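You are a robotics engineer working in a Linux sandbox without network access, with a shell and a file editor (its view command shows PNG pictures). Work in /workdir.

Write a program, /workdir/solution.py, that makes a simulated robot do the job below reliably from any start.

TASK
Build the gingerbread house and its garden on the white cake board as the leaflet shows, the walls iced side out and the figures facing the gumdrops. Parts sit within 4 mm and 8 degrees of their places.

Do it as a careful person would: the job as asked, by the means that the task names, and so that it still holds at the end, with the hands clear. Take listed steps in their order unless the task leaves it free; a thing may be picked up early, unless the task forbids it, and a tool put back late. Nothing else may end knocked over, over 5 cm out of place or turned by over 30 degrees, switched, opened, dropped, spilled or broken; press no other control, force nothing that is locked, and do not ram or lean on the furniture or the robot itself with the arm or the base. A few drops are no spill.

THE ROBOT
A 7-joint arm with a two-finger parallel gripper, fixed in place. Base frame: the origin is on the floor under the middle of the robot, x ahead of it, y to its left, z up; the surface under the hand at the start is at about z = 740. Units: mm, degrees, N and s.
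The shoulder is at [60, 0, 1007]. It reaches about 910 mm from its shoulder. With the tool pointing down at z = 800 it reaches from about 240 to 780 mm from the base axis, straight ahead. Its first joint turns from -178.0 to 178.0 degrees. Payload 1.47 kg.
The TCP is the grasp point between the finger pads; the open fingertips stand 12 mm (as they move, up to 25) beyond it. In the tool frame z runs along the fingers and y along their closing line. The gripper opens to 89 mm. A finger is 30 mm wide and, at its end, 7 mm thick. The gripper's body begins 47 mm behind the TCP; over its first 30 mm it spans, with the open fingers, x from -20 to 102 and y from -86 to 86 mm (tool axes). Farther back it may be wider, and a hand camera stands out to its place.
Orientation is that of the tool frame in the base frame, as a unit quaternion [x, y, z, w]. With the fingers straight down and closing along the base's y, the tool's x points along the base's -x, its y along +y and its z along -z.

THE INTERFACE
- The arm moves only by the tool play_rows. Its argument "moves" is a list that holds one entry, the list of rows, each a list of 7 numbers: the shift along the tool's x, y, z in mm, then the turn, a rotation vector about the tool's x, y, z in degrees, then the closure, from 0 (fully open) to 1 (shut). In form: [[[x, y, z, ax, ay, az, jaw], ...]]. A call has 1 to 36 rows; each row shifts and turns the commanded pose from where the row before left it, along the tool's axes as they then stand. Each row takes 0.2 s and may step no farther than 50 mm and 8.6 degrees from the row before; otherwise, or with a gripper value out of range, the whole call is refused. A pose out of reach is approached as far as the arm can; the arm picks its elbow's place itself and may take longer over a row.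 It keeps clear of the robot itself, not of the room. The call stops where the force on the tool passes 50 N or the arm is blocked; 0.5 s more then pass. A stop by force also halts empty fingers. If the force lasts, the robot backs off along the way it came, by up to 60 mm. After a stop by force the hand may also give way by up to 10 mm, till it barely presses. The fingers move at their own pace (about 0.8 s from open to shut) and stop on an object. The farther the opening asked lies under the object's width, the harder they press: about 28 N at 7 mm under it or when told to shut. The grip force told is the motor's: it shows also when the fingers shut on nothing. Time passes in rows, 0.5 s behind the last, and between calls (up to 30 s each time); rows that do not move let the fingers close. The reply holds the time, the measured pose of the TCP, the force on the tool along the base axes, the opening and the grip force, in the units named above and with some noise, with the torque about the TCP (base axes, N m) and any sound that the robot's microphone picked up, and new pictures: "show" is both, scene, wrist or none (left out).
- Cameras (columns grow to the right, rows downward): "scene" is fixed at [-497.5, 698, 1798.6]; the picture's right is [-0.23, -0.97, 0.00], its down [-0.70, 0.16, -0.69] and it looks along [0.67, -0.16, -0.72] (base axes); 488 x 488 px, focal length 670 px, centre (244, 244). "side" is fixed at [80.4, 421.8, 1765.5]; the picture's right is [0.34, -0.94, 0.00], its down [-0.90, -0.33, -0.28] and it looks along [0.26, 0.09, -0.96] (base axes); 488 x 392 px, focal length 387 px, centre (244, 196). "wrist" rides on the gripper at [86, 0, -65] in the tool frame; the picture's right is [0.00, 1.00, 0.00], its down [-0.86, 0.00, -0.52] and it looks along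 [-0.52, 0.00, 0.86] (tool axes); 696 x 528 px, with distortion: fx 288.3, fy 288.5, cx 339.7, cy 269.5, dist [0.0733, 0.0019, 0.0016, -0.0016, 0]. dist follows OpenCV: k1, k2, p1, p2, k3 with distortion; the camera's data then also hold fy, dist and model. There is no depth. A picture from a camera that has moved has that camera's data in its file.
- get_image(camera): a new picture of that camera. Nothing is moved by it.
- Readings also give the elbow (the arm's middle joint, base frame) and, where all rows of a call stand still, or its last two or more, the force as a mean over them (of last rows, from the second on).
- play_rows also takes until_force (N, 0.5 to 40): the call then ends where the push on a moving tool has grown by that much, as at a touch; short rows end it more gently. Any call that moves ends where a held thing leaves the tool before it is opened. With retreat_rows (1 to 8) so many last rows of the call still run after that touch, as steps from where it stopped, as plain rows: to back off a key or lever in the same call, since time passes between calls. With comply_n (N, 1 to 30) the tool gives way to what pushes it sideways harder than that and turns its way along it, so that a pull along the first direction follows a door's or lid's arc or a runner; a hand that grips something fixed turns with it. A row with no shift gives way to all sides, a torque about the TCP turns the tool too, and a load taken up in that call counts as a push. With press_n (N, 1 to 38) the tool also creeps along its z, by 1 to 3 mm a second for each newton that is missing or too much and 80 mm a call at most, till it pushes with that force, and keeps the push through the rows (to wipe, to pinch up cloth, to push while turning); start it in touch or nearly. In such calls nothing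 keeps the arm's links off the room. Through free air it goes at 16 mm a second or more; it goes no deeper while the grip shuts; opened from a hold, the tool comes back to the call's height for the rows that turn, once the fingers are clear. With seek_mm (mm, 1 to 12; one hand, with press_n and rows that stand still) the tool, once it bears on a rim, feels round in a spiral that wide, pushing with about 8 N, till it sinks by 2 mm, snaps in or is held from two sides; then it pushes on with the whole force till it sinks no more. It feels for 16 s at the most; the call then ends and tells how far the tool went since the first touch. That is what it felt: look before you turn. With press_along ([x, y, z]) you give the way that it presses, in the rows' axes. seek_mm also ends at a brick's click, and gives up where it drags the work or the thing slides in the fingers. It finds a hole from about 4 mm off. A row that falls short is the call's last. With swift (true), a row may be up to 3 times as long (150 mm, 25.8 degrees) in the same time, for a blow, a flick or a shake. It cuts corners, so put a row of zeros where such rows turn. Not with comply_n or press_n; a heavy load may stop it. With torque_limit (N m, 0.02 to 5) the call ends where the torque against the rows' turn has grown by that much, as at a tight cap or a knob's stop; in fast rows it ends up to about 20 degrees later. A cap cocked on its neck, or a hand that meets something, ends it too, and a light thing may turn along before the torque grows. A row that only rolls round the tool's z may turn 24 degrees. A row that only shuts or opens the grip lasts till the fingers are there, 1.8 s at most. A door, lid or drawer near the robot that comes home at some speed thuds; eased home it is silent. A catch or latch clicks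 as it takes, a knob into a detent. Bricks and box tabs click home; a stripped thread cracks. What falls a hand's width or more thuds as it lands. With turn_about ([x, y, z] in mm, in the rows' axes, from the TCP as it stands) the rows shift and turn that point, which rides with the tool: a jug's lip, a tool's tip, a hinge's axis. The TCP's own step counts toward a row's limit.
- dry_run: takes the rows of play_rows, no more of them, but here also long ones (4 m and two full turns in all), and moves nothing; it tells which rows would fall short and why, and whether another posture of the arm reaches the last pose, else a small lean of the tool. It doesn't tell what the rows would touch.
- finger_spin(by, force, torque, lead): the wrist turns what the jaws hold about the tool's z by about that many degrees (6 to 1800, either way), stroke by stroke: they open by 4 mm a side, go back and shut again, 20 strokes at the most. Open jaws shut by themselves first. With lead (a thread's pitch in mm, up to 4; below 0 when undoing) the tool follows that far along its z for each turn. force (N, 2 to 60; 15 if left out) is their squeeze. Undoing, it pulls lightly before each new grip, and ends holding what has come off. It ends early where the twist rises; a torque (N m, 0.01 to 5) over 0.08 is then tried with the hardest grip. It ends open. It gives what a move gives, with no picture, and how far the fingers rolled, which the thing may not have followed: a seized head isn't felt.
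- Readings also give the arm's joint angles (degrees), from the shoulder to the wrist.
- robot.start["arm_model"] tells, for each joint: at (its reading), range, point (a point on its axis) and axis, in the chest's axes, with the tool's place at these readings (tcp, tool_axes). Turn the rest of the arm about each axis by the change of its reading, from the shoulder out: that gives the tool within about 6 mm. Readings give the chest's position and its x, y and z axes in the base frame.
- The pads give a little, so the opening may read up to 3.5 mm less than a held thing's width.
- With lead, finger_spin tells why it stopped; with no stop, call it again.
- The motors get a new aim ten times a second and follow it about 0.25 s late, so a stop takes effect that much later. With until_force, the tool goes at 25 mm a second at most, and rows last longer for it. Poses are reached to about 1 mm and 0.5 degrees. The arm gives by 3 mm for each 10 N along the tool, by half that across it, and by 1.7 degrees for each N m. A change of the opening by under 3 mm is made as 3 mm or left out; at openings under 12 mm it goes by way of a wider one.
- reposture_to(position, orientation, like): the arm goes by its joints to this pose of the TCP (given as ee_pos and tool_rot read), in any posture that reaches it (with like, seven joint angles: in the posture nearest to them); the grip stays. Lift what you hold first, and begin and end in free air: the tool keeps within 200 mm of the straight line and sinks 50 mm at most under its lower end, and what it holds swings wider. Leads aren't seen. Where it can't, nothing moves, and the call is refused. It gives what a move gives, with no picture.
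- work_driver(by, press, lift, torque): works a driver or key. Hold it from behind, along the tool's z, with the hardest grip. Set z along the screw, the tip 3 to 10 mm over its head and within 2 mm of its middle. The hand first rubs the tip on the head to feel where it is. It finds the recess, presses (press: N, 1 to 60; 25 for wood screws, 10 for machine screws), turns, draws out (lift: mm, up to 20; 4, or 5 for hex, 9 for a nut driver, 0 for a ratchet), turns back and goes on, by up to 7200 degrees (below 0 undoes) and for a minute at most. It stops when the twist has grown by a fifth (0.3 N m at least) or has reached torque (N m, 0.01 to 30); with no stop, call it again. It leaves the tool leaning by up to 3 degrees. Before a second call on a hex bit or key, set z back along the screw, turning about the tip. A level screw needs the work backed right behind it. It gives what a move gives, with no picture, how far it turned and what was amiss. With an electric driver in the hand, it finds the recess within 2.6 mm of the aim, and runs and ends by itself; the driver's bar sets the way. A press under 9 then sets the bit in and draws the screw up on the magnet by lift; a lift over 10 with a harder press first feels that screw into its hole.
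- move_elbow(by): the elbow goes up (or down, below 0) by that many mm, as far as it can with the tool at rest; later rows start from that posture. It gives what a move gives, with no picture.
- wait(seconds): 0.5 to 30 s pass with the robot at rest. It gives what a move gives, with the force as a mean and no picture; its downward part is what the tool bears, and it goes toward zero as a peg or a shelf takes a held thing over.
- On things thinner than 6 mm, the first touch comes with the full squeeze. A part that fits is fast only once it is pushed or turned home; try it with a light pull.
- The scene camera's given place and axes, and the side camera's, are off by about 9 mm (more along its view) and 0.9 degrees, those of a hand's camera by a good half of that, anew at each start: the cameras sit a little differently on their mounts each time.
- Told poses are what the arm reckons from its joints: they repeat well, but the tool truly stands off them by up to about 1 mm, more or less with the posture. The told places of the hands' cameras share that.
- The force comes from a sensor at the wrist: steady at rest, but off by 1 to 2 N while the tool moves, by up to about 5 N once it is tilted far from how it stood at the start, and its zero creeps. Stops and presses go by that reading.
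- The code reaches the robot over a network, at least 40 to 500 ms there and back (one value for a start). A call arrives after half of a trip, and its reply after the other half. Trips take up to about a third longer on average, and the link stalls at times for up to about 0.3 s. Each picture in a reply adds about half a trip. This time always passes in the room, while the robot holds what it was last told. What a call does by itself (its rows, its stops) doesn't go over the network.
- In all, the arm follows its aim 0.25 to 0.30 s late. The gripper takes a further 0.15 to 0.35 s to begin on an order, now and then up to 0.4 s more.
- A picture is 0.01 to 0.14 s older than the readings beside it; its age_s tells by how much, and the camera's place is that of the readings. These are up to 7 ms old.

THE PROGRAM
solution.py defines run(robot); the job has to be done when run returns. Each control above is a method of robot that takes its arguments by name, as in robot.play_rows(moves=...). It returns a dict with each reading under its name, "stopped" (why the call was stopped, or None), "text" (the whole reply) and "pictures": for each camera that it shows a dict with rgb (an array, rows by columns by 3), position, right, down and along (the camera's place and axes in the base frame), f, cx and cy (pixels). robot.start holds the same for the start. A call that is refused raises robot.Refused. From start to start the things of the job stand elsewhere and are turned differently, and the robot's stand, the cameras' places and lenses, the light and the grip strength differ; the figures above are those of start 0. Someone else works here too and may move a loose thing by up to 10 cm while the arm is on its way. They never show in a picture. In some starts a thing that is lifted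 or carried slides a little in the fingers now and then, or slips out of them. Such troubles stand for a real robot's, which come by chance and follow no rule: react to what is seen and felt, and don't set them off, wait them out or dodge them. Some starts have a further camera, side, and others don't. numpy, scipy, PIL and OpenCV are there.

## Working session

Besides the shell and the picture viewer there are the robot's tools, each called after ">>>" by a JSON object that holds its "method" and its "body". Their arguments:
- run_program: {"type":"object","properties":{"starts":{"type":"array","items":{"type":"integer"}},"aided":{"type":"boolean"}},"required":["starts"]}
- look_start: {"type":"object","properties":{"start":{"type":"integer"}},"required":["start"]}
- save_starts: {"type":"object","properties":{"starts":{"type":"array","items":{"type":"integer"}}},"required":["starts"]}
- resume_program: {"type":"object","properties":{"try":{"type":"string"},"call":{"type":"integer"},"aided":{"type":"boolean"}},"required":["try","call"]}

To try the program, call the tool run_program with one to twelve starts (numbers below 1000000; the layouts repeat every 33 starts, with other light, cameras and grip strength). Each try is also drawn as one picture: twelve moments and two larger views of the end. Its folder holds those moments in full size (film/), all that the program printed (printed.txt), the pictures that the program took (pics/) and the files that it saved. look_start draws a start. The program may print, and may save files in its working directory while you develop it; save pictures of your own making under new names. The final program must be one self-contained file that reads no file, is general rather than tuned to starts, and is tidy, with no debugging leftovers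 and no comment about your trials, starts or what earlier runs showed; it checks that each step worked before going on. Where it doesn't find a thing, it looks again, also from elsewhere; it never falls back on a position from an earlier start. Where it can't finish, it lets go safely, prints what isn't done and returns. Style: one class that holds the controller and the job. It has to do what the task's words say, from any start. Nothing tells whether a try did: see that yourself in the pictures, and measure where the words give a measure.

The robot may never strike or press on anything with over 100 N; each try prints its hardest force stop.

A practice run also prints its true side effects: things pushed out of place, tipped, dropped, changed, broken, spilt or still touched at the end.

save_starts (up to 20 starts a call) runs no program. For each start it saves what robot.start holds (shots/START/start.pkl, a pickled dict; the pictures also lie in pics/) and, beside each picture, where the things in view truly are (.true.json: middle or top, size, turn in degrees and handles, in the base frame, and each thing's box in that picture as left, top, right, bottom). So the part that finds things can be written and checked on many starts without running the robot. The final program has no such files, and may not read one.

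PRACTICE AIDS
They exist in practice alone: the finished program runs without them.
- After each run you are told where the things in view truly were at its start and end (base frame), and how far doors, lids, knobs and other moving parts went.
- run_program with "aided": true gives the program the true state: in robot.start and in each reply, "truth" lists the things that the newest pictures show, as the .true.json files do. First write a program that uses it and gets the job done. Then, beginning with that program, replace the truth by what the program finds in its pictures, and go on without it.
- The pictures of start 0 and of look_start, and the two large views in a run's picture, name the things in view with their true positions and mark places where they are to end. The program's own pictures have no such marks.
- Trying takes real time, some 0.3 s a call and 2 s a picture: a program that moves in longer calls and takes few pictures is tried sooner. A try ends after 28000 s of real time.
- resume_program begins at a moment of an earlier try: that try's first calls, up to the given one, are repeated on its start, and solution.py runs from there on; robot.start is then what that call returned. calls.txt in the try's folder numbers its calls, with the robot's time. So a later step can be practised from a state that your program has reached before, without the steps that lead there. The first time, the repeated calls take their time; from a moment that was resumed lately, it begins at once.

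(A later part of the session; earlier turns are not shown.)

>>> {"method": "run_program", "body": {"starts": [109,110,111,112,113,114,115,116,117,118,119,120]}}

```text
start 109: the program ran to its end; ended at 988 s after 446 calls; force stops 0; side effects: none; picture: runs/036_start109/film.png
truly, at the start (base frame, mm): slotted cake board middle [410.0, 453.0, 748.0], turned -45.0 degrees; back gable middle [235.0, 747.0, 804.0], turned -45.0 degrees; door gable middle [186.0, 698.0, 804.0], turned -45.0 degrees; gingerbread wall middle [121.0, 664.0, 779.0], turned -45.0 degrees; gingerbread wall middle [211.0, 573.0, 779.0], turned -45.0 degrees; gingerbread tree middle [330.0, 653.0, 786.0], turned -45.0 degrees; gingerbread tree middle [281.0, 603.0, 786.0], turned -45.0 degrees; gingerbread man middle [156.0, 537.0, 779.0], turned -45.0 degrees; gingerbread snowman middle [85.0, 608.0, 780.0], turned -45.0 degrees; roof slab middle [633.0, 367.0, 767.0], turned -47.0 degrees; roof slab middle [588.0, 273.0, 767.0], turned -43.0 degrees; long candy stick middle [538.0, 220.0, 768.0], turned 47.0 degrees; short candy stick middle [757.0, 255.0, 775.0], turned 137.0 degrees; short candy stick middle [724.0, 220.0, 775.0], turned 137.0 degrees; short candy stick middle [691.0, 185.0, 775.0], turned 137.0 degrees; short candy stick middle [658.0, 150.0, 775.0], turned 137.0 degrees
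truly, at the end (base frame, mm): slotted cake board middle [410.0, 453.0, 748.0], turned -45.0 degrees; back gable middle [474.0, 517.0, 804.0], turned 135.0 degrees; door gable middle [403.0, 445.0, 804.0], turned -45.0 degrees; gingerbread wall middle [475.0, 444.0, 779.0], turned 45.0 degrees; gingerbread wall middle [402.0, 517.0, 779.0], turned -135.0 degrees; gingerbread tree middle [500.0, 398.0, 786.0], turned -45.0 degrees; gingerbread tree middle [356.0, 543.0, 786.0], turned -45.0 degrees; gingerbread man middle [310.0, 482.0, 779.0], turned -45.0 degrees; gingerbread snowman middle [439.0, 352.0, 780.0], turned -45.0 degrees; roof slab middle [410.0, 509.0, 844.0], turned -135.0 degrees; roof slab middle [467.0, 453.0, 844.0], turned 45.0 degrees; long candy stick middle [439.0, 481.0, 869.0], turned -45.0 degrees; short candy stick middle [399.0, 390.0, 776.0], turned -169.0 degrees; short candy stick middle [348.0, 442.0, 776.0], turned 120.0 degrees; short candy stick middle [551.0, 437.0, 776.0], turned 165.0 degrees; short candy stick middle [395.0, 593.0, 776.0], turned 90.0 degrees
The house and its garden are built.
cpu 46 calls 445 shots 151

start 110: the program ran to its end; ended at 966 s after 440 calls; force stops 0; side effects: none; picture: runs/036_start110/film.png
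truly, at the start (base frame, mm): slotted cake board middle [375.0, 417.0, 748.0], turned -45.0 degrees; back gable middle [200.0, 712.0, 804.0], turned -45.0 degrees; door gable middle [151.0, 663.0, 804.0], turned -45.0 degrees; gingerbread wall middle [86.0, 629.0, 779.0], turned -45.0 degrees; gingerbread wall middle [176.0, 538.0, 779.0], turned -45.0 degrees; gingerbread tree middle [295.0, 617.0, 786.0], turned -45.0 degrees; gingerbread tree middle [245.0, 568.0, 786.0], turned -45.0 degrees; gingerbread man middle [120.0, 502.0, 779.0], turned -45.0 degrees; gingerbread snowman middle [50.0, 573.0, 780.0], turned -45.0 degrees; roof slab middle [564.0, 374.0, 767.0], turned -38.0 degrees; roof slab middle [539.0, 228.0, 767.0], turned -45.0 degrees; long candy stick middle [487.0, 176.0, 768.0], turned 45.0 degrees; short candy stick middle [707.0, 205.0, 775.0], turned 135.0 degrees; short candy stick middle [673.0, 171.0, 775.0], turned 135.0 degrees; short candy stick middle [639.0, 137.0, 775.0], turned 135.0 degrees; short candy stick middle [605.0, 103.0, 775.0], turned 135.0 degrees
truly, at the end (base frame, mm): slotted cake board middle [375.0, 417.0, 748.0], turned -45.0 degrees; back gable middle [438.0, 481.0, 804.0], turned 135.0 degrees; door gable middle [367.0, 410.0, 804.0], turned -45.0 degrees; gingerbread wall middle [439.0, 409.0, 779.0], turned 45.0 degrees; gingerbread wall middle [365.0, 481.0, 779.0], turned -135.0 degrees; gingerbread tree middle [465.0, 363.0, 786.0], turned -45.0 degrees; gingerbread tree middle [320.0, 507.0, 786.0], turned -45.0 degrees; gingerbread man middle [274.0, 446.0, 779.0], turned -45.0 degrees; gingerbread snowman middle [404.0, 317.0, 780.0], turned -45.0 degrees; roof slab middle [373.0, 473.0,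 844.0], turned -135.0 degrees; roof slab middle [431.0, 418.0, 844.0], turned 45.0 degrees; long candy stick middle [403.0, 446.0, 869.0], turned -45.0 degrees; short candy stick middle [363.0, 355.0, 776.0], turned 90.0 degrees; short candy stick middle [312.0, 406.0, 776.0], turned 136.0 degrees; short candy stick middle [514.0, 401.0, 776.0], turned -179.0 degrees; short candy stick middle [360.0, 557.0, 776.0], turned 90.0 degrees
The house and its garden are built.
cpu 41 calls 438 shots 129

start 111: the program ran to its end; ended at 1040 s after 463 calls; force stops 0; side effects: none; picture: runs/036_start111/film.png
truly, at the start (base frame, mm): slotted cake board middle [445.0, 417.0, 748.0], turned -45.0 degrees; back gable middle [271.0, 712.0, 804.0], turned -45.0 degrees; door gable middle [221.0, 663.0, 804.0], turned -45.0 degrees; gingerbread wall middle [156.0, 629.0, 779.0], turned -45.0 degrees; gingerbread wall middle [247.0, 538.0, 779.0], turned -45.0 degrees; gingerbread tree middle [366.0, 617.0, 786.0], turned -45.0 degrees; gingerbread tree middle [316.0, 568.0, 786.0], turned -45.0 degrees; gingerbread man middle [191.0, 502.0, 779.0], turned -45.0 degrees; gingerbread snowman middle [120.0, 573.0, 780.0], turned -45.0 degrees; roof slab middle [685.0, 317.0, 767.0], turned -39.0 degrees; roof slab middle [628.0, 247.0, 767.0], turned -39.0 degrees; long candy stick middle [582.0, 191.0, 768.0], turned 51.0 degrees; short candy stick middle [798.0, 242.0, 775.0], turned 141.0 degrees; short candy stick middle [767.0, 205.0, 775.0], turned 141.0 degrees; short candy stick middle [737.0, 168.0, 775.0], turned 141.0 degrees; short candy stick middle [707.0, 130.0, 775.0], turned 141.0 degrees
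truly, at the end (base frame, mm): slotted cake board middle [445.0, 417.0, 748.0], turned -45.0 degrees; back gable middle [509.0, 481.0, 804.0], turned 135.0 degrees; door gable middle [438.0, 410.0, 804.0], turned -45.0 degrees; gingerbread wall middle [511.0, 410.0, 779.0], turned 45.0 degrees; gingerbread wall middle [437.0, 482.0, 779.0], turned -135.0 degrees; gingerbread tree middle [536.0, 363.0, 786.0], turned -45.0 degrees; gingerbread tree middle [391.0, 508.0, 786.0], turned -45.0 degrees; gingerbread man middle [346.0, 447.0, 779.0], turned -45.0 degrees; gingerbread snowman middle [475.0, 317.0, 780.0], turned -45.0 degrees; roof slab middle [502.0, 417.0, 844.0], turned 45.0 degrees; roof slab middle [445.0, 474.0, 844.0], turned -135.0 degrees; long candy stick middle [473.0, 446.0, 869.0], turned 135.0 degrees; short candy stick middle [435.0, 355.0, 776.0], turned -165.0 degrees; short candy stick middle [383.0, 406.0, 776.0], turned 166.0 degrees; short candy stick middle [586.0, 402.0, 776.0], turned 165.0 degrees; short candy stick middle [431.0, 557.0, 776.0], turned 89.0 degrees
The house and its garden are built.
cpu 48 calls 463 shots 149

start 112: the program ran to its end; ended at 1308 s after 521 calls; force stops 0; side effects: none; picture: runs/036_start112/film.png
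truly, at the start (base frame, mm): slotted cake board middle [375.0, 342.0, 748.0], turned -44.0 degrees; back gable middle [200.0, 641.0, 804.0], turned -45.0 degrees; door gable middle [151.0, 592.0, 804.0], turned -45.0 degrees; gingerbread wall middle [86.0, 558.0, 779.0], turned -45.0 degrees; gingerbread wall middle [176.0, 467.0, 779.0], turned -45.0 degrees; gingerbread tree middle [295.0, 547.0, 786.0], turned -45.0 degrees; gingerbread tree middle [245.0, 497.0, 786.0], turned -45.0 degrees; gingerbread man middle [120.0, 431.0, 779.0], turned -45.0 degrees; gingerbread snowman middle [50.0, 502.0, 780.0], turned -45.0 degrees; roof slab middle [564.0, 291.0, 767.0], turned -46.0 degrees; roof slab middle [542.0, 155.0, 767.0], turned -44.0 degrees; long candy stick middle [491.0, 102.0, 768.0], turned 46.0 degrees; short candy stick middle [711.0, 134.0, 775.0], turned 136.0 degrees; short candy stick middle [677.0, 100.0, 775.0], turned 136.0 degrees; short candy stick middle [644.0, 66.0, 775.0], turned 136.0 degrees; short candy stick middle [610.0, 31.0, 775.0], turned 136.0 degrees
truly, at the end (base frame, mm): slotted cake board middle [375.0, 342.0, 748.0], turned -44.0 degrees; back gable middle [439.0, 407.0, 804.0], turned 136.0 degrees; door gable middle [368.0, 334.0, 804.0], turned -44.0 degrees; gingerbread wall middle [441.0, 335.0, 779.0], turned 46.0 degrees; gingerbread wall middle [366.0, 406.0, 779.0], turned -134.0 degrees; gingerbread tree middle [466.0, 288.0, 786.0], turned -44.0 degrees; gingerbread tree middle [319.0, 431.0, 786.0], turned -44.0 degrees; gingerbread man middle [275.0, 370.0, 779.0], turned -44.0 degrees; gingerbread snowman middle [406.0, 242.0, 780.0], turned -44.0 degrees; roof slab middle [375.0, 398.0, 844.0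], turned -134.0 degrees; roof slab middle [433.0, 343.0, 844.0], turned 46.0 degrees; long candy stick middle [404.0, 371.0, 869.0], turned -44.0 degrees; short candy stick middle [365.0, 279.0, 776.0], turned 66.0 degrees; short candy stick middle [314.0, 329.0, 776.0], turned 151.0 degrees; short candy stick middle [515.0, 329.0, 776.0], turned -169.0 degrees; short candy stick middle [358.0, 482.0, 776.0], turned -177.0 degrees
The house and its garden are built.
cpu 50 calls 520 shots 163

start 113: the program ran to its end; ended at 994 s after 422 calls; force stops 0; side effects: none; picture: runs/036_start113/film.png
truly, at the start (base frame, mm): slotted cake board middle [375.0, 346.0, 748.0], turned -45.0 degrees; back gable middle [200.0, 641.0, 804.0], turned -45.0 degrees; door gable middle [151.0, 592.0, 804.0], turned -45.0 degrees; gingerbread wall middle [86.0, 558.0, 779.0], turned -45.0 degrees; gingerbread wall middle [176.0, 467.0, 779.0], turned -45.0 degrees; gingerbread tree middle [295.0, 547.0, 786.0], turned -45.0 degrees; gingerbread tree middle [245.0, 497.0, 786.0], turned -45.0 degrees; gingerbread man middle [120.0, 431.0, 779.0], turned -45.0 degrees; gingerbread snowman middle [50.0, 502.0, 780.0], turned -45.0 degrees; roof slab middle [589.0, 226.0, 767.0], turned -40.0 degrees; roof slab middle [532.0, 157.0, 767.0], turned -40.0 degrees; long candy stick middle [485.0, 100.0, 768.0], turned 50.0 degrees; short candy stick middle [701.0, 150.0, 775.0], turned 140.0 degrees; short candy stick middle [671.0, 113.0, 775.0], turned 140.0 degrees; short candy stick middle [640.0, 76.0, 775.0], turned 140.0 degrees; short candy stick middle [610.0, 39.0, 775.0], turned 140.0 degrees
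truly, at the end (base frame, mm): slotted cake board middle [375.0, 346.0, 748.0], turned -45.0 degrees; back gable middle [439.0, 410.0, 804.0], turned 135.0 degrees; door gable middle [368.0, 339.0, 804.0], turned -45.0 degrees; gingerbread wall middle [440.0, 338.0, 779.0], turned 45.0 degrees; gingerbread wall middle [367.0, 411.0, 779.0], turned -135.0 degrees; gingerbread tree middle [465.0, 292.0, 786.0], turned -45.0 degrees; gingerbread tree middle [320.0, 437.0, 786.0], turned -45.0 degrees; gingerbread man middle [274.0, 377.0, 779.0], turned -45.0 degrees; gingerbread snowman middle [404.0, 246.0, 780.0], turned -45.0 degrees; roof slab middle [432.0, 347.0, 844.0], turned 45.0 degrees; roof slab middle [375.0, 403.0, 844.0], turned -135.0 degrees; long candy stick middle [404.0, 375.0, 869.0], turned -45.0 degrees; short candy stick middle [364.0, 284.0, 776.0], turned 90.0 degrees; short candy stick middle [313.0, 335.0, 776.0], turned 121.0 degrees; short candy stick middle [515.0, 331.0, 776.0], turned 164.0 degrees; short candy stick middle [360.0, 487.0, 776.0], turned -179.0 degrees
The house and its garden are built.
cpu 41 calls 421 shots 129

start 114: the program ran to its end; ended at 1171 s after 539 calls; force stops 0; side effects: none; picture: runs/036_start114/film.png
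truly, at the start (base frame, mm): slotted cake board middle [510.0, 80.0, 748.0], turned -90.0 degrees; back gable middle [595.0, 412.0, 804.0], turned -90.0 degrees; door gable middle [525.0, 412.0, 804.0], turned -90.0 degrees; gingerbread wall middle [455.0, 434.0, 779.0], turned -90.0 degrees; gingerbread wall middle [455.0, 306.0, 779.0], turned -90.0 degrees; gingerbread tree middle [595.0, 278.0, 786.0], turned -90.0 degrees; gingerbread tree middle [525.0, 278.0, 786.0], turned -90.0 degrees; gingerbread man middle [390.0, 320.0, 779.0], turned -90.0 degrees; gingerbread snowman middle [390.0, 420.0, 780.0], turned -90.0 degrees; roof slab middle [582.0, -170.0, 767.0], turned -90.0 degrees; roof slab middle [492.0, -170.0, 767.0], turned -90.0 degrees; long candy stick middle [419.0, -170.0, 768.0], turned 0.0 degrees; short candy stick middle [595.0, -305.0, 775.0], turned 90.0 degrees; short candy stick middle [547.0, -305.0, 775.0], turned 90.0 degrees; short candy stick middle [499.0, -305.0, 775.0], turned 90.0 degrees; short candy stick middle [451.0, -305.0, 775.0], turned 90.0 degrees
truly, at the end (base frame, mm): slotted cake board middle [510.0, 80.0, 748.0], turned -90.0 degrees; back gable middle [600.0, 81.0, 804.0], turned 90.0 degrees; door gable middle [499.0, 81.0, 804.0], turned -90.0 degrees; gingerbread wall middle [551.0, 29.0, 779.0], turned 0.0 degrees; gingerbread wall middle [550.0, 132.0, 779.0], turned 180.0 degrees; gingerbread tree middle [535.0, -22.0, 786.0], turned -90.0 degrees; gingerbread tree middle [536.0, 183.0, 786.0], turned -90.0 degrees; gingerbread man middle [460.0, 172.0, 779.0], turned -90.0 degrees; gingerbread snowman middle [460.0, -11.0, 780.0], turned -90.0 degrees; roof slab middle [551.0, 41.0, 844.0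], turned 0.0 degrees; roof slab middle [549.0, 121.0, 844.0], turned 180.0 degrees; long candy stick middle [549.0, 81.0, 869.0], turned 90.0 degrees; short candy stick middle [458.0, 44.0, 776.0], turned 31.0 degrees; short candy stick middle [458.0, 116.0, 776.0], turned 90.0 degrees; short candy stick middle [598.0, -30.0, 776.0], turned 135.0 degrees; short candy stick middle [598.0, 191.0, 776.0], turned -169.0 degrees
The house and its garden are built.
cpu 46 calls 531 shots 154

start 115: the program ran to its end; ended at 1180 s after 467 calls; force stops 0; side effects: none; picture: runs/036_start115/film.png
truly, at the start (base frame, mm): slotted cake board middle [410.0, 311.0, 748.0], turned -45.0 degrees; back gable middle [235.0, 606.0, 804.0], turned -45.0 degrees; door gable middle [186.0, 556.0, 804.0], turned -45.0 degrees; gingerbread wall middle [121.0, 523.0, 779.0], turned -45.0 degrees; gingerbread wall middle [211.0, 432.0, 779.0], turned -45.0 degrees; gingerbread tree middle [330.0, 511.0, 786.0], turned -45.0 degrees; gingerbread tree middle [281.0, 462.0, 786.0], turned -45.0 degrees; gingerbread man middle [156.0, 396.0, 779.0], turned -45.0 degrees; gingerbread snowman middle [85.0, 467.0, 780.0], turned -45.0 degrees; roof slab middle [638.0, 179.0, 767.0], turned -49.0 degrees; roof slab middle [570.0, 121.0, 767.0], turned -49.0 degrees; long candy stick middle [515.0, 73.0, 768.0], turned 41.0 degrees; short candy stick middle [736.0, 86.0, 775.0], turned 131.0 degrees; short candy stick middle [700.0, 54.0, 775.0], turned 131.0 degrees; short candy stick middle [664.0, 23.0, 775.0], turned 131.0 degrees; short candy stick middle [627.0, -8.0, 775.0], turned 131.0 degrees
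truly, at the end (base frame, mm): slotted cake board middle [410.0, 311.0, 748.0], turned -45.0 degrees; back gable middle [474.0, 375.0, 804.0], turned 135.0 degrees; door gable middle [403.0, 305.0, 804.0], turned -45.0 degrees; gingerbread wall middle [475.0, 303.0, 779.0], turned 45.0 degrees; gingerbread wall middle [402.0, 376.0, 779.0], turned -135.0 degrees; gingerbread tree middle [500.0, 257.0, 786.0], turned -45.0 degrees; gingerbread tree middle [356.0, 401.0, 786.0], turned -45.0 degrees; gingerbread man middle [310.0, 340.0, 779.0], turned -45.0 degrees; gingerbread snowman middle [439.0, 211.0, 780.0], turned -45.0 degrees; roof slab middle [467.0, 312.0, 844.0], turned 45.0 degrees; roof slab middle [411.0, 369.0, 844.0], turned -135.0 degrees; long candy stick middle [439.0, 340.0, 869.0], turned 135.0 degrees; short candy stick middle [399.0, 248.0, 776.0], turned 90.0 degrees; short candy stick middle [349.0, 300.0, 776.0], turned 120.0 degrees; short candy stick middle [551.0, 295.0, 776.0], turned 165.0 degrees; short candy stick middle [395.0, 451.0, 776.0], turned -180.0 degrees
The house and its garden are built.
cpu 48 calls 463 shots 153

start 116: the program ran to its end; ended at 997 s after 441 calls; force stops 0; side effects: none; picture: runs/036_start116/film.png
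truly, at the start (base frame, mm): slotted cake board middle [410.0, 311.0, 748.0], turned -45.0 degrees; back gable middle [228.0, 606.0, 804.0], turned -44.0 degrees; door gable middle [179.0, 555.0, 804.0], turned -44.0 degrees; gingerbread wall middle [115.0, 520.0, 779.0], turned -44.0 degrees; gingerbread wall middle [207.0, 431.0, 779.0], turned -44.0 degrees; gingerbread tree middle [324.0, 513.0, 786.0], turned -44.0 degrees; gingerbread tree middle [276.0, 463.0, 786.0], turned -44.0 degrees; gingerbread man middle [152.0, 394.0, 779.0], turned -44.0 degrees; gingerbread snowman middle [80.0, 463.0, 780.0], turned -44.0 degrees; roof slab middle [645.0, 207.0, 767.0], turned -45.0 degrees; roof slab middle [581.0, 144.0, 767.0], turned -45.0 degrees; long candy stick middle [529.0, 93.0, 768.0], turned 45.0 degrees; short candy stick middle [749.0, 120.0, 775.0], turned 135.0 degrees; short candy stick middle [715.0, 86.0, 775.0], turned 135.0 degrees; short candy stick middle [680.0, 53.0, 775.0], turned 135.0 degrees; short candy stick middle [646.0, 19.0, 775.0], turned 135.0 degrees
truly, at the end (base frame, mm): slotted cake board middle [410.0, 311.0, 748.0], turned -45.0 degrees; back gable middle [474.0, 375.0, 804.0], turned 135.0 degrees; door gable middle [403.0, 304.0, 804.0], turned -45.0 degrees; gingerbread wall middle [475.0, 302.0, 779.0], turned 45.0 degrees; gingerbread wall middle [403.0, 376.0, 779.0], turned -135.0 degrees; gingerbread tree middle [500.0, 257.0, 786.0], turned -45.0 degrees; gingerbread tree middle [356.0, 402.0, 786.0], turned -45.0 degrees; gingerbread man middle [309.0, 341.0, 779.0], turned -45.0 degrees; gingerbread snowman middle [440.0, 212.0, 780.0], turned -45.0 degrees; roof slab middle [411.0, 368.0, 844.0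], turned -135.0 degrees; roof slab middle [467.0, 311.0, 844.0], turned 45.0 degrees; long candy stick middle [438.0, 339.0, 869.0], turned 135.0 degrees; short candy stick middle [399.0, 250.0, 776.0], turned 120.0 degrees; short candy stick middle [348.0, 300.0, 776.0], turned 135.0 degrees; short candy stick middle [551.0, 295.0, 776.0], turned 120.0 degrees; short candy stick middle [395.0, 451.0, 776.0], turned -180.0 degrees
The house and its garden are built.
cpu 44 calls 439 shots 142

start 117: the program ran to its end; ended at 859 s after 376 calls; force stops 0; side effects: none; picture: runs/036_start117/film.png
truly, at the start (base frame, mm): slotted cake board middle [375.0, 488.0, 748.0], turned -45.0 degrees; back gable middle [200.0, 783.0, 804.0], turned -45.0 degrees; door gable middle [151.0, 733.0, 804.0], turned -45.0 degrees; gingerbread wall middle [86.0, 699.0, 779.0], turned -45.0 degrees; gingerbread wall middle [176.0, 609.0, 779.0], turned -45.0 degrees; gingerbread tree middle [295.0, 688.0, 786.0], turned -45.0 degrees; gingerbread tree middle [245.0, 639.0, 786.0], turned -45.0 degrees; gingerbread man middle [120.0, 573.0, 779.0], turned -45.0 degrees; gingerbread snowman middle [50.0, 643.0, 780.0], turned -45.0 degrees; roof slab middle [632.0, 355.0, 767.0], turned 127.0 degrees; roof slab middle [539.0, 298.0, 767.0], turned -45.0 degrees; long candy stick middle [487.0, 247.0, 768.0], turned 45.0 degrees; short candy stick middle [707.0, 276.0, 775.0], turned 135.0 degrees; short candy stick middle [673.0, 242.0, 775.0], turned 135.0 degrees; short candy stick middle [639.0, 208.0, 775.0], turned 135.0 degrees; short candy stick middle [605.0, 174.0, 775.0], turned 135.0 degrees
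truly, at the end (base frame, mm): slotted cake board middle [375.0, 488.0, 748.0], turned -45.0 degrees; back gable middle [438.0, 552.0, 804.0], turned 135.0 degrees; door gable middle [368.0, 481.0, 804.0], turned -45.0 degrees; gingerbread wall middle [440.0, 481.0, 779.0], turned 45.0 degrees; gingerbread wall middle [366.0, 552.0, 779.0], turned -135.0 degrees; gingerbread tree middle [585.0, 286.0, 796.0], turned 25.0 degrees; gingerbread tree middle [320.0, 578.0, 786.0], turned -45.0 degrees; gingerbread man middle [120.0, 573.0, 779.0], turned -45.0 degrees; gingerbread snowman middle [49.0, 643.0, 780.0], turned -45.0 degrees; roof slab middle [375.0, 545.0, 844.0], turned -134.0 degrees; roof slab middle [432.0, 488.0, 844.0], turned 46.0 degrees; long candy stick middle [404.0, 517.0, 869.0], turned -44.0 degrees; short candy stick middle [364.0, 426.0, 776.0], turned 105.0 degrees; short candy stick middle [313.0, 476.0, 776.0], turned 150.0 degrees; short candy stick middle [514.0, 473.0, 776.0], turned 165.0 degrees; short candy stick middle [359.0, 628.0, 776.0], turned -120.0 degrees
Not done: right tree, man, snowman, red gumdrop, yellow gumdrop, green gumdrop, orange gumdrop, purple gumdrop. Last trouble: it does not go home.
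cpu 29 calls 376 shots 92

start 118: the program ran to its end; ended at 1110 s after 452 calls; force stops 0; side effects: none; picture: runs/036_start118/film.png
truly, at the start (base frame, mm): slotted cake board middle [433.0, 133.0, 748.0], turned -90.0 degrees; back gable middle [545.0, 462.0, 804.0], turned -90.0 degrees; door gable middle [475.0, 462.0, 804.0], turned -90.0 degrees; gingerbread wall middle [405.0, 484.0, 779.0], turned -90.0 degrees; gingerbread wall middle [405.0, 356.0, 779.0], turned -90.0 degrees; gingerbread tree middle [545.0, 328.0, 786.0], turned -90.0 degrees; gingerbread tree middle [475.0, 328.0, 786.0], turned -90.0 degrees; gingerbread man middle [340.0, 370.0, 779.0], turned -90.0 degrees; gingerbread snowman middle [340.0, 470.0, 780.0], turned -90.0 degrees; roof slab middle [507.0, -108.0, 767.0], turned -87.0 degrees; roof slab middle [417.0, -113.0, 767.0], turned -87.0 degrees; long candy stick middle [345.0, -117.0, 768.0], turned 3.0 degrees; short candy stick middle [528.0, -242.0, 775.0], turned 93.0 degrees; short candy stick middle [480.0, -244.0, 775.0], turned 93.0 degrees; short candy stick middle [432.0, -247.0, 775.0], turned 93.0 degrees; short candy stick middle [384.0, -250.0, 775.0], turned 93.0 degrees
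truly, at the end (base frame, mm): slotted cake board middle [433.0, 133.0, 748.0], turned -90.0 degrees; back gable middle [523.0, 133.0, 804.0], turned 90.0 degrees; door gable middle [423.0, 133.0, 804.0], turned -90.0 degrees; gingerbread wall middle [472.0, 81.0, 779.0], turned 0.0 degrees; gingerbread wall middle [472.0, 184.0, 779.0], turned -180.0 degrees; gingerbread tree middle [458.0, 30.0, 786.0], turned -90.0 degrees; gingerbread tree middle [458.0, 235.0, 786.0], turned -90.0 degrees; gingerbread man middle [382.0, 224.0, 779.0], turned -90.0 degrees; gingerbread snowman middle [383.0, 41.0, 780.0], turned -90.0 degrees; roof slab middle [472.0, 173.0, 844.0], turned -180.0 degrees; roof slab middle [472.0, 93.0, 844.0], turned 0.0 degrees; long candy stick middle [473.0, 133.0, 869.0], turned 90.0 degrees; short candy stick middle [381.0, 96.0, 776.0], turned 31.0 degrees; short candy stick middle [381.0, 169.0, 776.0], turned 60.0 degrees; short candy stick middle [521.0, 23.0, 776.0], turned 120.0 degrees; short candy stick middle [521.0, 243.0, 776.0], turned 90.0 degrees
The house and its garden are built.
cpu 47 calls 444 shots 151

start 119: the program ran to its end; ended at 1150 s after 484 calls; force stops 0; side effects: none; picture: runs/036_start119/film.png
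truly, at the start (base frame, mm): slotted cake board middle [339.0, 382.0, 748.0], turned -45.0 degrees; back gable middle [165.0, 677.0, 804.0], turned -45.0 degrees; door gable middle [115.0, 627.0, 804.0], turned -45.0 degrees; gingerbread wall middle [50.0, 593.0, 779.0], turned -45.0 degrees; gingerbread wall middle [141.0, 503.0, 779.0], turned -45.0 degrees; gingerbread tree middle [260.0, 582.0, 786.0], turned -45.0 degrees; gingerbread tree middle [210.0, 532.0, 786.0], turned -45.0 degrees; gingerbread man middle [85.0, 467.0, 779.0], turned -45.0 degrees; gingerbread snowman middle [14.0, 537.0, 780.0], turned -45.0 degrees; roof slab middle [565.0, 290.0, 767.0], turned -32.0 degrees; roof slab middle [524.0, 167.0, 767.0], turned -40.0 degrees; long candy stick middle [477.0, 112.0, 768.0], turned 50.0 degrees; short candy stick middle [694.0, 159.0, 775.0], turned 140.0 degrees; short candy stick middle [663.0, 122.0, 775.0], turned 140.0 degrees; short candy stick middle [632.0, 85.0, 775.0], turned 140.0 degrees; short candy stick middle [601.0, 49.0, 775.0], turned 140.0 degrees
truly, at the end (base frame, mm): slotted cake board middle [339.0, 382.0, 748.0], turned -45.0 degrees; back gable middle [403.0, 445.0, 804.0], turned 135.0 degrees; door gable middle [333.0, 375.0, 804.0], turned -45.0 degrees; gingerbread wall middle [405.0, 373.0, 779.0], turned 45.0 degrees; gingerbread wall middle [332.0, 447.0, 779.0], turned -135.0 degrees; gingerbread tree middle [429.0, 327.0, 786.0], turned -45.0 degrees; gingerbread tree middle [285.0, 473.0, 786.0], turned -45.0 degrees; gingerbread man middle [239.0, 411.0, 779.0], turned -45.0 degrees; gingerbread snowman middle [369.0, 282.0, 780.0], turned -45.0 degrees; roof slab middle [339.0, 438.0, 844.0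], turned -135.0 degrees; roof slab middle [397.0, 383.0, 844.0], turned 45.0 degrees; long candy stick middle [368.0, 410.0, 869.0], turned -45.0 degrees; short candy stick middle [328.0, 320.0, 776.0], turned 90.0 degrees; short candy stick middle [277.0, 371.0, 776.0], turned 150.0 degrees; short candy stick middle [479.0, 366.0, 776.0], turned 165.0 degrees; short candy stick middle [324.0, 522.0, 776.0], turned 105.0 degrees
Not done: orange gumdrop, purple gumdrop. Last trouble: a move was cut short: out of reach.
cpu 39 calls 475 shots 127

start 120: the program ran to its end; ended at 975 s after 406 calls; force stops 0; side effects: none; picture: runs/036_start120/film.png
truly, at the start (base frame, mm): slotted cake board middle [510.0, 80.0, 748.0], turned -90.0 degrees; back gable middle [595.0, 412.0, 804.0], turned -90.0 degrees; door gable middle [525.0, 412.0, 804.0], turned -90.0 degrees; gingerbread wall middle [455.0, 434.0, 779.0], turned -90.0 degrees; gingerbread wall middle [455.0, 306.0, 779.0], turned -90.0 degrees; gingerbread tree middle [595.0, 278.0, 786.0], turned -90.0 degrees; gingerbread tree middle [525.0, 278.0, 786.0], turned -90.0 degrees; gingerbread man middle [390.0, 320.0, 779.0], turned -90.0 degrees; gingerbread snowman middle [390.0, 420.0, 780.0], turned -90.0 degrees; roof slab middle [577.0, -190.0, 767.0], turned -98.0 degrees; roof slab middle [488.0, -177.0, 767.0], turned -98.0 degrees; long candy stick middle [416.0, -166.0, 768.0], turned -8.0 degrees; short candy stick middle [570.0, -326.0, 775.0], turned 82.0 degrees; short candy stick middle [523.0, -319.0, 775.0], turned 82.0 degrees; short candy stick middle [475.0, -312.0, 775.0], turned 82.0 degrees; short candy stick middle [428.0, -305.0, 775.0], turned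 82.0 degrees
truly, at the end (base frame, mm): slotted cake board middle [510.0, 80.0, 748.0], turned -90.0 degrees; back gable middle [600.0, 80.0, 804.0], turned 90.0 degrees; door gable middle [500.0, 80.0, 804.0], turned -90.0 degrees; gingerbread wall middle [549.0, 29.0, 779.0], turned 0.0 degrees; gingerbread wall middle [550.0, 132.0, 779.0], turned -180.0 degrees; gingerbread tree middle [535.0, -22.0, 786.0], turned -90.0 degrees; gingerbread tree middle [535.0, 183.0, 786.0], turned -90.0 degrees; gingerbread man middle [460.0, 172.0, 779.0], turned -90.0 degrees; gingerbread snowman middle [460.0, -11.0, 780.0], turned -90.0 degrees; roof slab middle [550.0, 40.0, 844.0], turned 0.0 degrees; roof slab middle [549.0, 120.0, 844.0], turned -180.0 degrees; long candy stick middle [550.0, 80.0, 869.0], turned 90.0 degrees; short candy stick middle [458.0, 45.0, 776.0], turned 14.0 degrees; short candy stick middle [458.0, 116.0, 776.0], turned 75.0 degrees; short candy stick middle [598.0, -30.0, 776.0], turned 120.0 degrees; short candy stick middle [599.0, 191.0, 776.0], turned 75.0 degrees
The house and its garden are built.
cpu 40 calls 402 shots 126
```

```bash
cd /workdir; awk '/== right tree 0/{p=1} p' runs/036_start117/log.txt | cut -c1-230 | head -120
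```

```text
[262 614s] == right tree 0
[262 614s]   grasp right tree 4.15 side 0.03 tilt 20.0 span 618.96 room 14.62 [21.66 -0.   69.21] 
[263 621s]   refresh rack [-0.    0.28  0.07] [0.   0.   0.03] 0.92
[264 629s]   measure right tree [294.   687.19 745.34] [ 0.21 -1.03 -0.47] [-0.57  0.14  0.63] 0.75 (0.8795506959658281, 80)
[268 636s]   down [ 0.4  -0.3  -0.07] None [-0.2, 1.1, 0.2]
[270 639s]   grip 6.55 6.6 2.2
[272 642s]   grip 6.55 7.3 3.0
[273 643s]   lifted 2.6 [-0.5, 0.9, 0.0]
[273 643s]   place right tree board side 0.0 tilt 19.89 room 10.16 lean 0.0 745.83
[274 648s]   refresh board [ 0.68 -0.32  0.35] [-0.02  0.02 -0.02] 0.92
[279 656s]   peck [0. 0.] [-0.59 -0.06] 3.46 free [-0.5, 1.0, 0.0]
[280 659s]   slid in False [ 3.63 -0.58  5.33] [-0.5, 0.8, 0.1]
[282 662s]   seated [4.3  0.03 4.12] STOP [-0.5, 0.9, 0.1]
[282 662s] ERROR it does not go home ['  File "solution.py", line 1626, in deliver', '  File "solution.py", line 1577, in insert', '  File "solution.py", line 1507, in press_home']
[283 664s] == right tree 1
[284 666s]   lifted 3.1 [-0.1, 0.7, -0.3]
[286 671s]   squared [-0.46 -0.29 -1.86] [103.   1.   0.]
[287 673s]   place right tree board side 0.0 tilt 19.89 room 10.73 lean 0.0 746.18
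[288 674s]   refresh board [-0.04  0.14  0.34] [-0.02  0.02  0.01] 0.93
[292 681s]   peck [0. 0.] [0.59 0.25] 3.07 free [-0.1, 1.2, 0.2]
[293 685s]   slid in True [3.94 0.51 4.76] [0.1, 0.4, 2.2]
[295 688s]   seated [2.97 0.12 3.36] STOP [-0.1, 1.0, 0.0]
[295 688s] ERROR it does not go home ['  File "solution.py", line 1626, in deliver', '  File "solution.py", line 1577, in insert', '  File "solution.py", line 1507, in press_home']
[296 690s] == right tree 2
[297 692s]   lifted 2.6 [-0.1, 1.2, 0.2]
[299 700s]   squared [ 0.28 -0.64 -2.23] [92. 19.  0.]
[300 702s]   place right tree rack side 0.07 tilt 19.89 room 8.53 lean 0.0 745.8
[301 703s]   refresh rack [ 0.27 -0.42  0.17] [-0.01  0.01 -0.07] 0.96
[306 711s]   peck [0. 0.] [0.26 0.15] 3.66 free [0.2, 0.7, 0.0]
[307 714s]   slid in False [-6.25 -0.42  7.36] [0.0, 0.8, 0.1]
[309 717s]   seated [-7.58  0.64  6.33] STOP [0.6, 0.3, 0.6]
[309 717s] ERROR it does not go home ['  File "solution.py", line 1626, in deliver', '  File "solution.py", line 1577, in insert', '  File "solution.py", line 1507, in press_home']
[310 719s] == right tree 3
[311 721s]   lifted 3.1 [-0.1, 0.8, -0.2]
[313 726s]   squared [-1.13 -0.34 -1.75] [92. 19.  0.]
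[314 728s]   place right tree rack side -0.0 tilt 19.89 room 8.94 lean 0.0 745.98
[315 730s]   refresh rack [-0.02  0.15 -0.02] [-0.    0.01  0.  ] 0.96
[319 736s]   peck [0. 0.] [0.05 0.01] 3.19 free [0.5, 0.6, 0.1]
[320 740s]   slid in False [-6.91  0.08  6.8 ] [0.1, 0.8, 0.9]
[322 743s]   seated [-6.37  0.24  5.59] STOP [0.7, 0.5, 0.5]
[322 743s] ERROR it does not go home ['  File "solution.py", line 1626, in deliver', '  File "solution.py", line 1577, in insert', '  File "solution.py", line 1507, in press_home']
[323 745s] == right tree 4
[324 747s]   lifted 2.9 [0.2, 1.0, -0.2]
[326 752s]   squared [-0.83 -0.23 -2.07] [92. 19.  0.]
[327 754s]   place right tree rack side 0.0 tilt 19.89 room 8.46 lean 0.0 745.95
[328 755s]   refresh rack [ 0.21 -0.   -0.11] [-0.    0.01 -0.02] 0.97
[331 761s]   peck [0. 0.] [0.59 0.29] 3.49 free [0.2, 0.9, 0.2]
[332 764s]   slid in False [-6.77  0.37  7.31] [0.6, 1.0, 0.6]
[334 767s]   seated [-4.97 -0.37  5.97] STOP [0.9, 0.2, 0.8]
[334 767s] ERROR it does not go home ['  File "solution.py", line 1626, in deliver', '  File "solution.py", line 1577, in insert', '  File "solution.py", line 1507, in press_home']
[335 769s] == right tree 5
[336 771s]   lifted 3.6 [0.1, 0.9, -0.1]
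[338 776s]   squared [-1.13  0.69 -1.41] [92. 19.  0.]
[339 778s]   place right tree rack side -0.02 tilt 19.89 room 8.52 lean 0.0 745.84
[340 779s]   refresh rack [-0.07 -0.12  0.37] [-0.    0.01  0.01] 0.96
[344 786s]   peck [0. 0.] [-0.3  -0.03] 3.69 free [0.4, 1.0, 0.2]
[345 790s]   slid in False [-5.95  0.38  7.1 ] [0.7, 0.7, 1.2]
[347 793s]   seated [-4.39  0.28  4.39] STOP [0.9, 0.3, 1.1]
[347 793s] ERROR it does not go home ['  File "solution.py", line 1626, in deliver', '  File "solution.py", line 1577, in insert', '  File "solution.py", line 1507, in press_home']
[348 795s] == right tree 6
[349 796s]   lifted 3.2 [0.2, 0.9, 0.2]
[351 802s]   squared [-0.76 -0.26 -3.07] [92. 19.  0.]
[352 804s]   place right tree rack side -0.01 tilt 19.89 room 7.6 lean 0.0 746.22
[353 805s]   refresh rack [ 0.1  -0.01 -0.2 ] [-0.    0.01  0.01] 0.97
[356 811s]   peck [0. 0.] [-0.59  0.24] 3.6 free [0.4, 0.8, -0.1]
[357 815s]   slid in False [-7.16  0.07  7.28] [0.4, 0.6, 0.8]
[359 817s]   seated [-7.55 -0.11  6.45] STOP [0.5, 1.0, 0.7]
[359 817s] ERROR it does not go home ['  File "solution.py", line 1626, in deliver', '  File "solution.py", line 1577, in insert', '  File "solution.py", line 1507, in press_home']
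[360 819s] == right tree 7
[361 821s]   lifted 2.8 [0.1, 1.1, -0.1]
[363 826s]   squared [-0.51 -0.18 -1.6 ] [92. 19.  0.]
[364 828s]   place right tree rack side 0.0 tilt 19.89 room 6.76 lean 0.0 746.02
[365 830s]   refresh rack [ 0.01 -0.   -0.05] [-0.    0.01 -0.01] 0.96
[368 835s]   peck [0. 0.] [ 0.3  -0.11] 3.61 free [0.5, 0.8, 0.0]
[369 839s]   slid in False [-6.12  0.56  7.  ] [0.5, 0.5, 0.8]
[371 841s]   seated [-7.39  0.73  6.69] STOP [0.5, 1.0, 0.4]
[371 841s] ERROR it does not go home ['  File "solution.py", line 1626, in deliver', '  File "solution.py", line 1577, in insert', '  File "solution.py", line 1507, in press_home']
[373 848s] OFF [ 0.7  -0.18  2.45] [ 0.14 -0.09 -0.14] [17.6, 28.6, 13.3, 93.1, -7.2, 59.3, 7.6]
[375 856s] tight way -6.72 9.49
```

```bash
cd /workdir && awk '/== orange gumdrop 0/{p=1} p' runs/036_start119/log.txt | cut -c1-260 | head -70
```

```text
[429 1034s] == orange gumdrop 0
[431 1044s]   gumdrop orange gumdrop [436.4  188.46  -7.23] axis [0.02 0.08 1.  ] 0.79 next 0.64
[431 1044s]   grasp orange gumdrop 10.28 side 94.74 tilt 45.0 span 564.48 room 2.3 [-11.    -0.    21.46] 2.16
[432 1048s]   measure orange gumdrop [781.52 205.   749.12] [-0.42  0.61  0.62] [-6.16 -0.7   0.  ] 0.8 (0.9772869802814788, 36)
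[434 1053s]   down [-0.04 -0.53  0.2 ] None [0.2, 0.2, -0.1]
[436 1056s]   grip 16.2 18.3 2.7
[438 1059s]   grip 15.7 18.0 3.6
[439 1060s]   lifted 3.5 [0.0, 0.4, -0.1]
[439 1060s]   place orange gumdrop board side 30.0 tilt 45.3 room 1.51 lean 0.0 763.0
[440 1064s] STOP None ["out of reach, approached as far as the arm can: row 13 (row 13: the arm would meet the robot's body; short by 39.0 mm and 5.0 degrees)"]
[440 1064s] ERROR a move was cut short: out of reach ['  File "solution.py", line 671, in route', '  File "solution.py", line 637, in move', '  File "solution.py", line 627, in play']
[441 1067s] == orange gumdrop 1
[442 1069s]   lifted 3.6 [0.0, 0.4, -0.2]
[442 1069s]   place orange gumdrop board side 30.0 tilt 45.3 room 1.51 lean 0.0 763.0
[443 1071s] unwind [124.6, 29.9, -105.1, 107.9, 29.1, 81.6, 28.5]
[444 1075s] STOP None ["out of reach, approached as far as the arm can: row 7 (row 7: the arm would meet the robot's body; short by 18.0 mm and 6.0 degrees)"]
[444 1075s] ERROR a move was cut short: out of reach ['  File "solution.py", line 671, in route', '  File "solution.py", line 637, in move', '  File "solution.py", line 627, in play']
[445 1077s] == orange gumdrop 2
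[446 1079s]   lifted 3.4 [0.0, 0.5, 0.0]
[446 1079s]   place orange gumdrop board side 30.0 tilt 45.3 room 1.51 lean 0.0 763.0
[447 1081s] unwind [105.9, 79.6, -124.8, 102.2, 70.0, 120.7, 29.3]
[448 1084s] STOP None ["out of reach, approached as far as the arm can: row 6 (row 6: the arm would meet the robot's body; short by 3.0 mm and 2.0 degrees)"]
[448 1084s] ERROR a move was cut short: out of reach ['  File "solution.py", line 671, in route', '  File "solution.py", line 637, in move', '  File "solution.py", line 627, in play']
[449 1086s] == orange gumdrop 3
[450 1088s]   lifted 4.1 [0.1, 0.6, 0.1]
[450 1088s]   place orange gumdrop board side 30.0 tilt 45.3 room 1.51 lean 0.0 763.0
[451 1090s] unwind [107.0, 81.6, -126.3, 101.8, 71.6, 123.0, 36.1]
[452 1092s] STOP None ["out of reach, approached as far as the arm can: row 6 (row 6: the arm would meet the robot's body; short by 3.0 mm and 2.0 degrees)"]
[452 1092s] ERROR a move was cut short: out of reach ['  File "solution.py", line 671, in route', '  File "solution.py", line 637, in move', '  File "solution.py", line 627, in play']
[453 1095s] == orange gumdrop 4
[454 1096s]   lifted 4.0 [0.0, 0.4, 0.4]
[454 1096s]   place orange gumdrop board side 30.0 tilt 45.3 room 1.51 lean 0.0 763.0
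[455 1099s] unwind [107.1, 82.8, -127.2, 101.9, 72.8, 124.4, 38.4]
[456 1101s] STOP None ["out of reach, approached as far as the arm can: row 6 (row 6: the arm would meet the robot's body; short by 5.0 mm and 3.0 degrees)"]
[456 1101s] ERROR a move was cut short: out of reach ['  File "solution.py", line 671, in route', '  File "solution.py", line 637, in move', '  File "solution.py", line 627, in play']
[457 1104s] == orange gumdrop 5
[458 1105s]   lifted 3.5 [-0.1, 0.2, -0.1]
[458 1105s]   place orange gumdrop board side 30.0 tilt 45.3 room 1.51 lean 0.0 763.0
[459 1108s] unwind [107.8, 82.8, -127.1, 101.8, 72.3, 123.9, 39.5]
[460 1110s] STOP None ["out of reach, approached as far as the arm can: row 7 (row 7: the arm would meet the robot's body; short by 12.0 mm and 7.0 degrees)"]
[460 1110s] ERROR a move was cut short: out of reach ['  File "solution.py", line 671, in route', '  File "solution.py", line 637, in move', '  File "solution.py", line 627, in play']
[461 1112s] == orange gumdrop 6
[462 1114s]   lifted 3.5 [0.0, 0.1, -0.1]
[462 1114s]   place orange gumdrop board side 30.0 tilt 45.3 room 1.51 lean 0.0 763.0
[463 1116s] unwind [107.5, 83.4, -127.7, 101.9, 73.1, 124.6, 39.7]
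[464 1119s] STOP None ["out of reach, approached as far as the arm can: row 7 (row 7: the arm would meet the robot's body; short by 5.0 mm and 3.0 degrees)"]
[464 1119s] ERROR a move was cut short: out of reach ['  File "solution.py", line 671, in route', '  File "solution.py", line 637, in move', '  File "solution.py", line 627, in play']
[465 1122s] == orange gumdrop 7
[466 1123s]   lifted 3.4 [0.2, 0.3, 0.0]
[466 1123s]   place orange gumdrop board side 30.0 tilt 45.3 room 1.51 lean 0.0 763.0
[467 1126s] unwind [108.4, 82.4, -126.7, 101.9, 72.1, 123.4, 40.2]
[468 1128s] STOP None ["out of reach, approached as far as the arm can: row 7 (row 7: the arm would meet the robot's body; short by 12.0 mm and 7.0 degrees)"]
[468 1128s] ERROR a move was cut short: out of reach ['  File "solution.py", line 671, in route', '  File "solution.py", line 637, in move', '  File "solution.py", line 627, in play']
[470 1133s] unwind [108.7, 82.0, -126.6, 102.2, 71.9, 123.1, 40.2]
[471 1136s] SAG 226.03 [79.0, 85.1, -100.9, 105.2, 82.3, 99.2, -41.6]
[471 1138s]   raised 7.13 [50.2, 22.6, -36.4, 111.0, 16.8, 51.7, -8.9] [0.6  0.48 1.21] []
```

```bash
cd /workdir && ls runs/036_start117/pics | tail -15 | tr '\n' ' '; cat mont.py; python mont.py 036_start117 3 600 263 264 274 288 301 365
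```

```text
318_wrist.png 333_wrist.json 333_wrist.png 347_wrist.json 347_wrist.png 361_wrist.json 361_wrist.png 375_wrist.json 375_wrist.png 387_wrist.json 387_wrist.png 401_wrist.json 401_wrist.png 414_wrist.json 414_wrist.png import sys,cv2,glob,numpy as np
run=glob.glob(f'runs/{sys.argv[1]}*')[0]; n=int(sys.argv[2]); W=int(sys.argv[3]); tiles=[]
for c in sys.argv[4:]:
    im=cv2.imread(f'{run}/pics/{int(c):03d}_wrist.png'); im=cv2.resize(im,(W,W*528//696),interpolation=cv2.INTER_AREA); cv2.putText(im,c,(4,18),0,.6,(0,255,255),2); tiles.append(im)
tiles+=[tiles[0]*0]*(-len(tiles)%n)
cv2.imwrite('v/a.png',np.vstack([np.hstack(tiles[i:i+n]) for i in range(0,len(tiles),n)]))[ WARN:0@0.009] global loadsave.cpp:275 findDecoder imread_('runs/036_start117/pics/263_wrist.png'): can't open/read file: check file path/integrity
Traceback (most recent call last):
  File "/workdir/mont.py", line 4, in <module>
    im=cv2.imread(f'{run}/pics/{int(c):03d}_wrist.png'); im=cv2.resize(im,(W,W*528//696),interpolation=cv2.INTER_AREA); cv2.putText(im,c,(4,18),0,.6,(0,255,255),2); tiles.append(im)
                                                            ~~~~~~~~~~^^^^^^^^^^^^^^^^^^^^^^^^^^^^^^^^^^^^^^^^^^^^^^^^
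cv2.error: OpenCV(4.12.0) /io/opencv/modules/imgproc/src/resize.cpp:4208: error: (-215:Assertion failed) !ssize.empty() in function 'resize'
```

View /workdir/v/a.png

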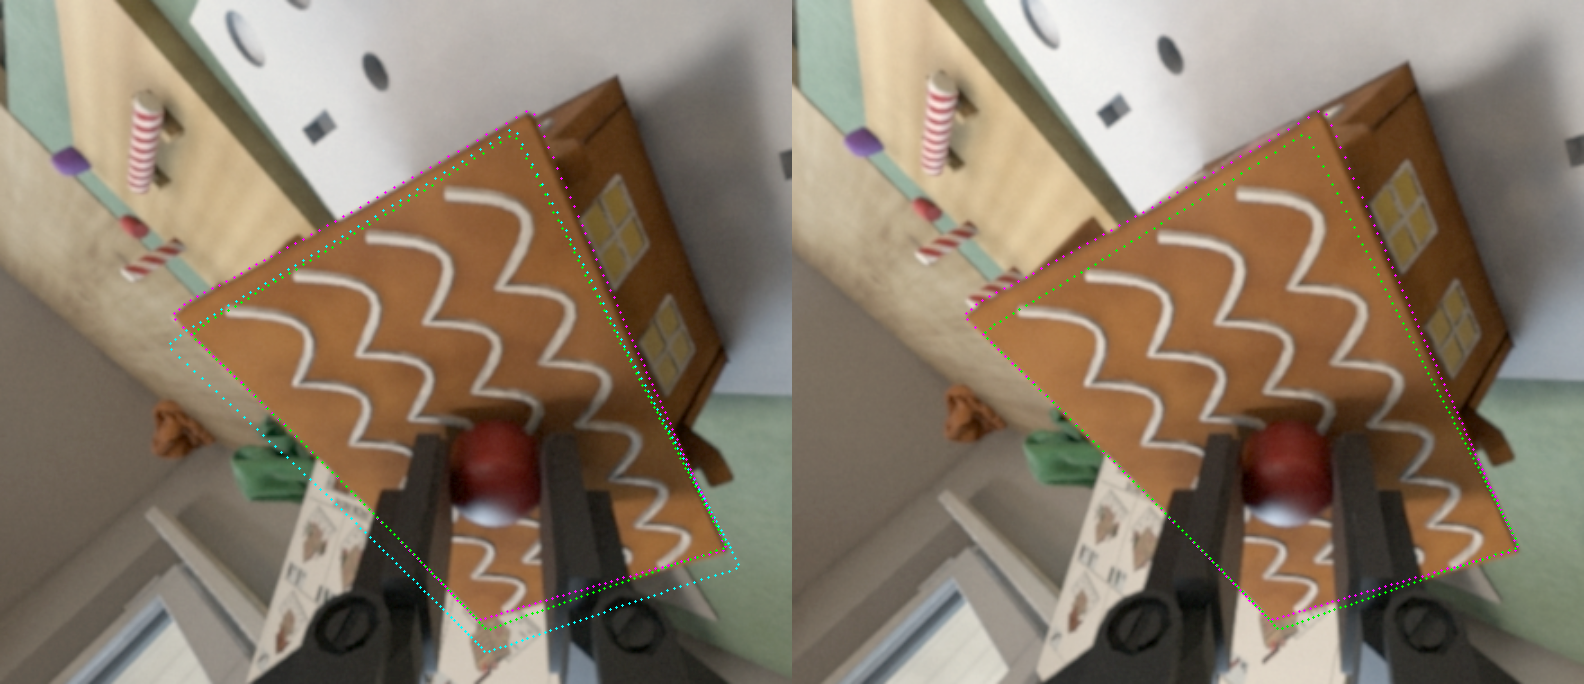

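```bash
cd /workdir && ls runs/036_start117/pics/*.png | tail -14 | xargs -n1 basename | tr '\n' ' '; python mont.py 036_start117 3 600 $(ls runs/036_start117/pics/*.png | tail -10 | xargs -n1 basename | cut -d_ -f1 | sed -n '1p;2p;3p;4p;5p;10p')
```

```text
288_wrist.png 297_wrist.png 304_wrist.png 305_wrist.png 306_wrist.png 307_wrist.png 318_wrist.png 333_wrist.png 347_wrist.png 361_wrist.png 375_wrist.png 387_wrist.png 401_wrist.png 414_wrist.png 
```

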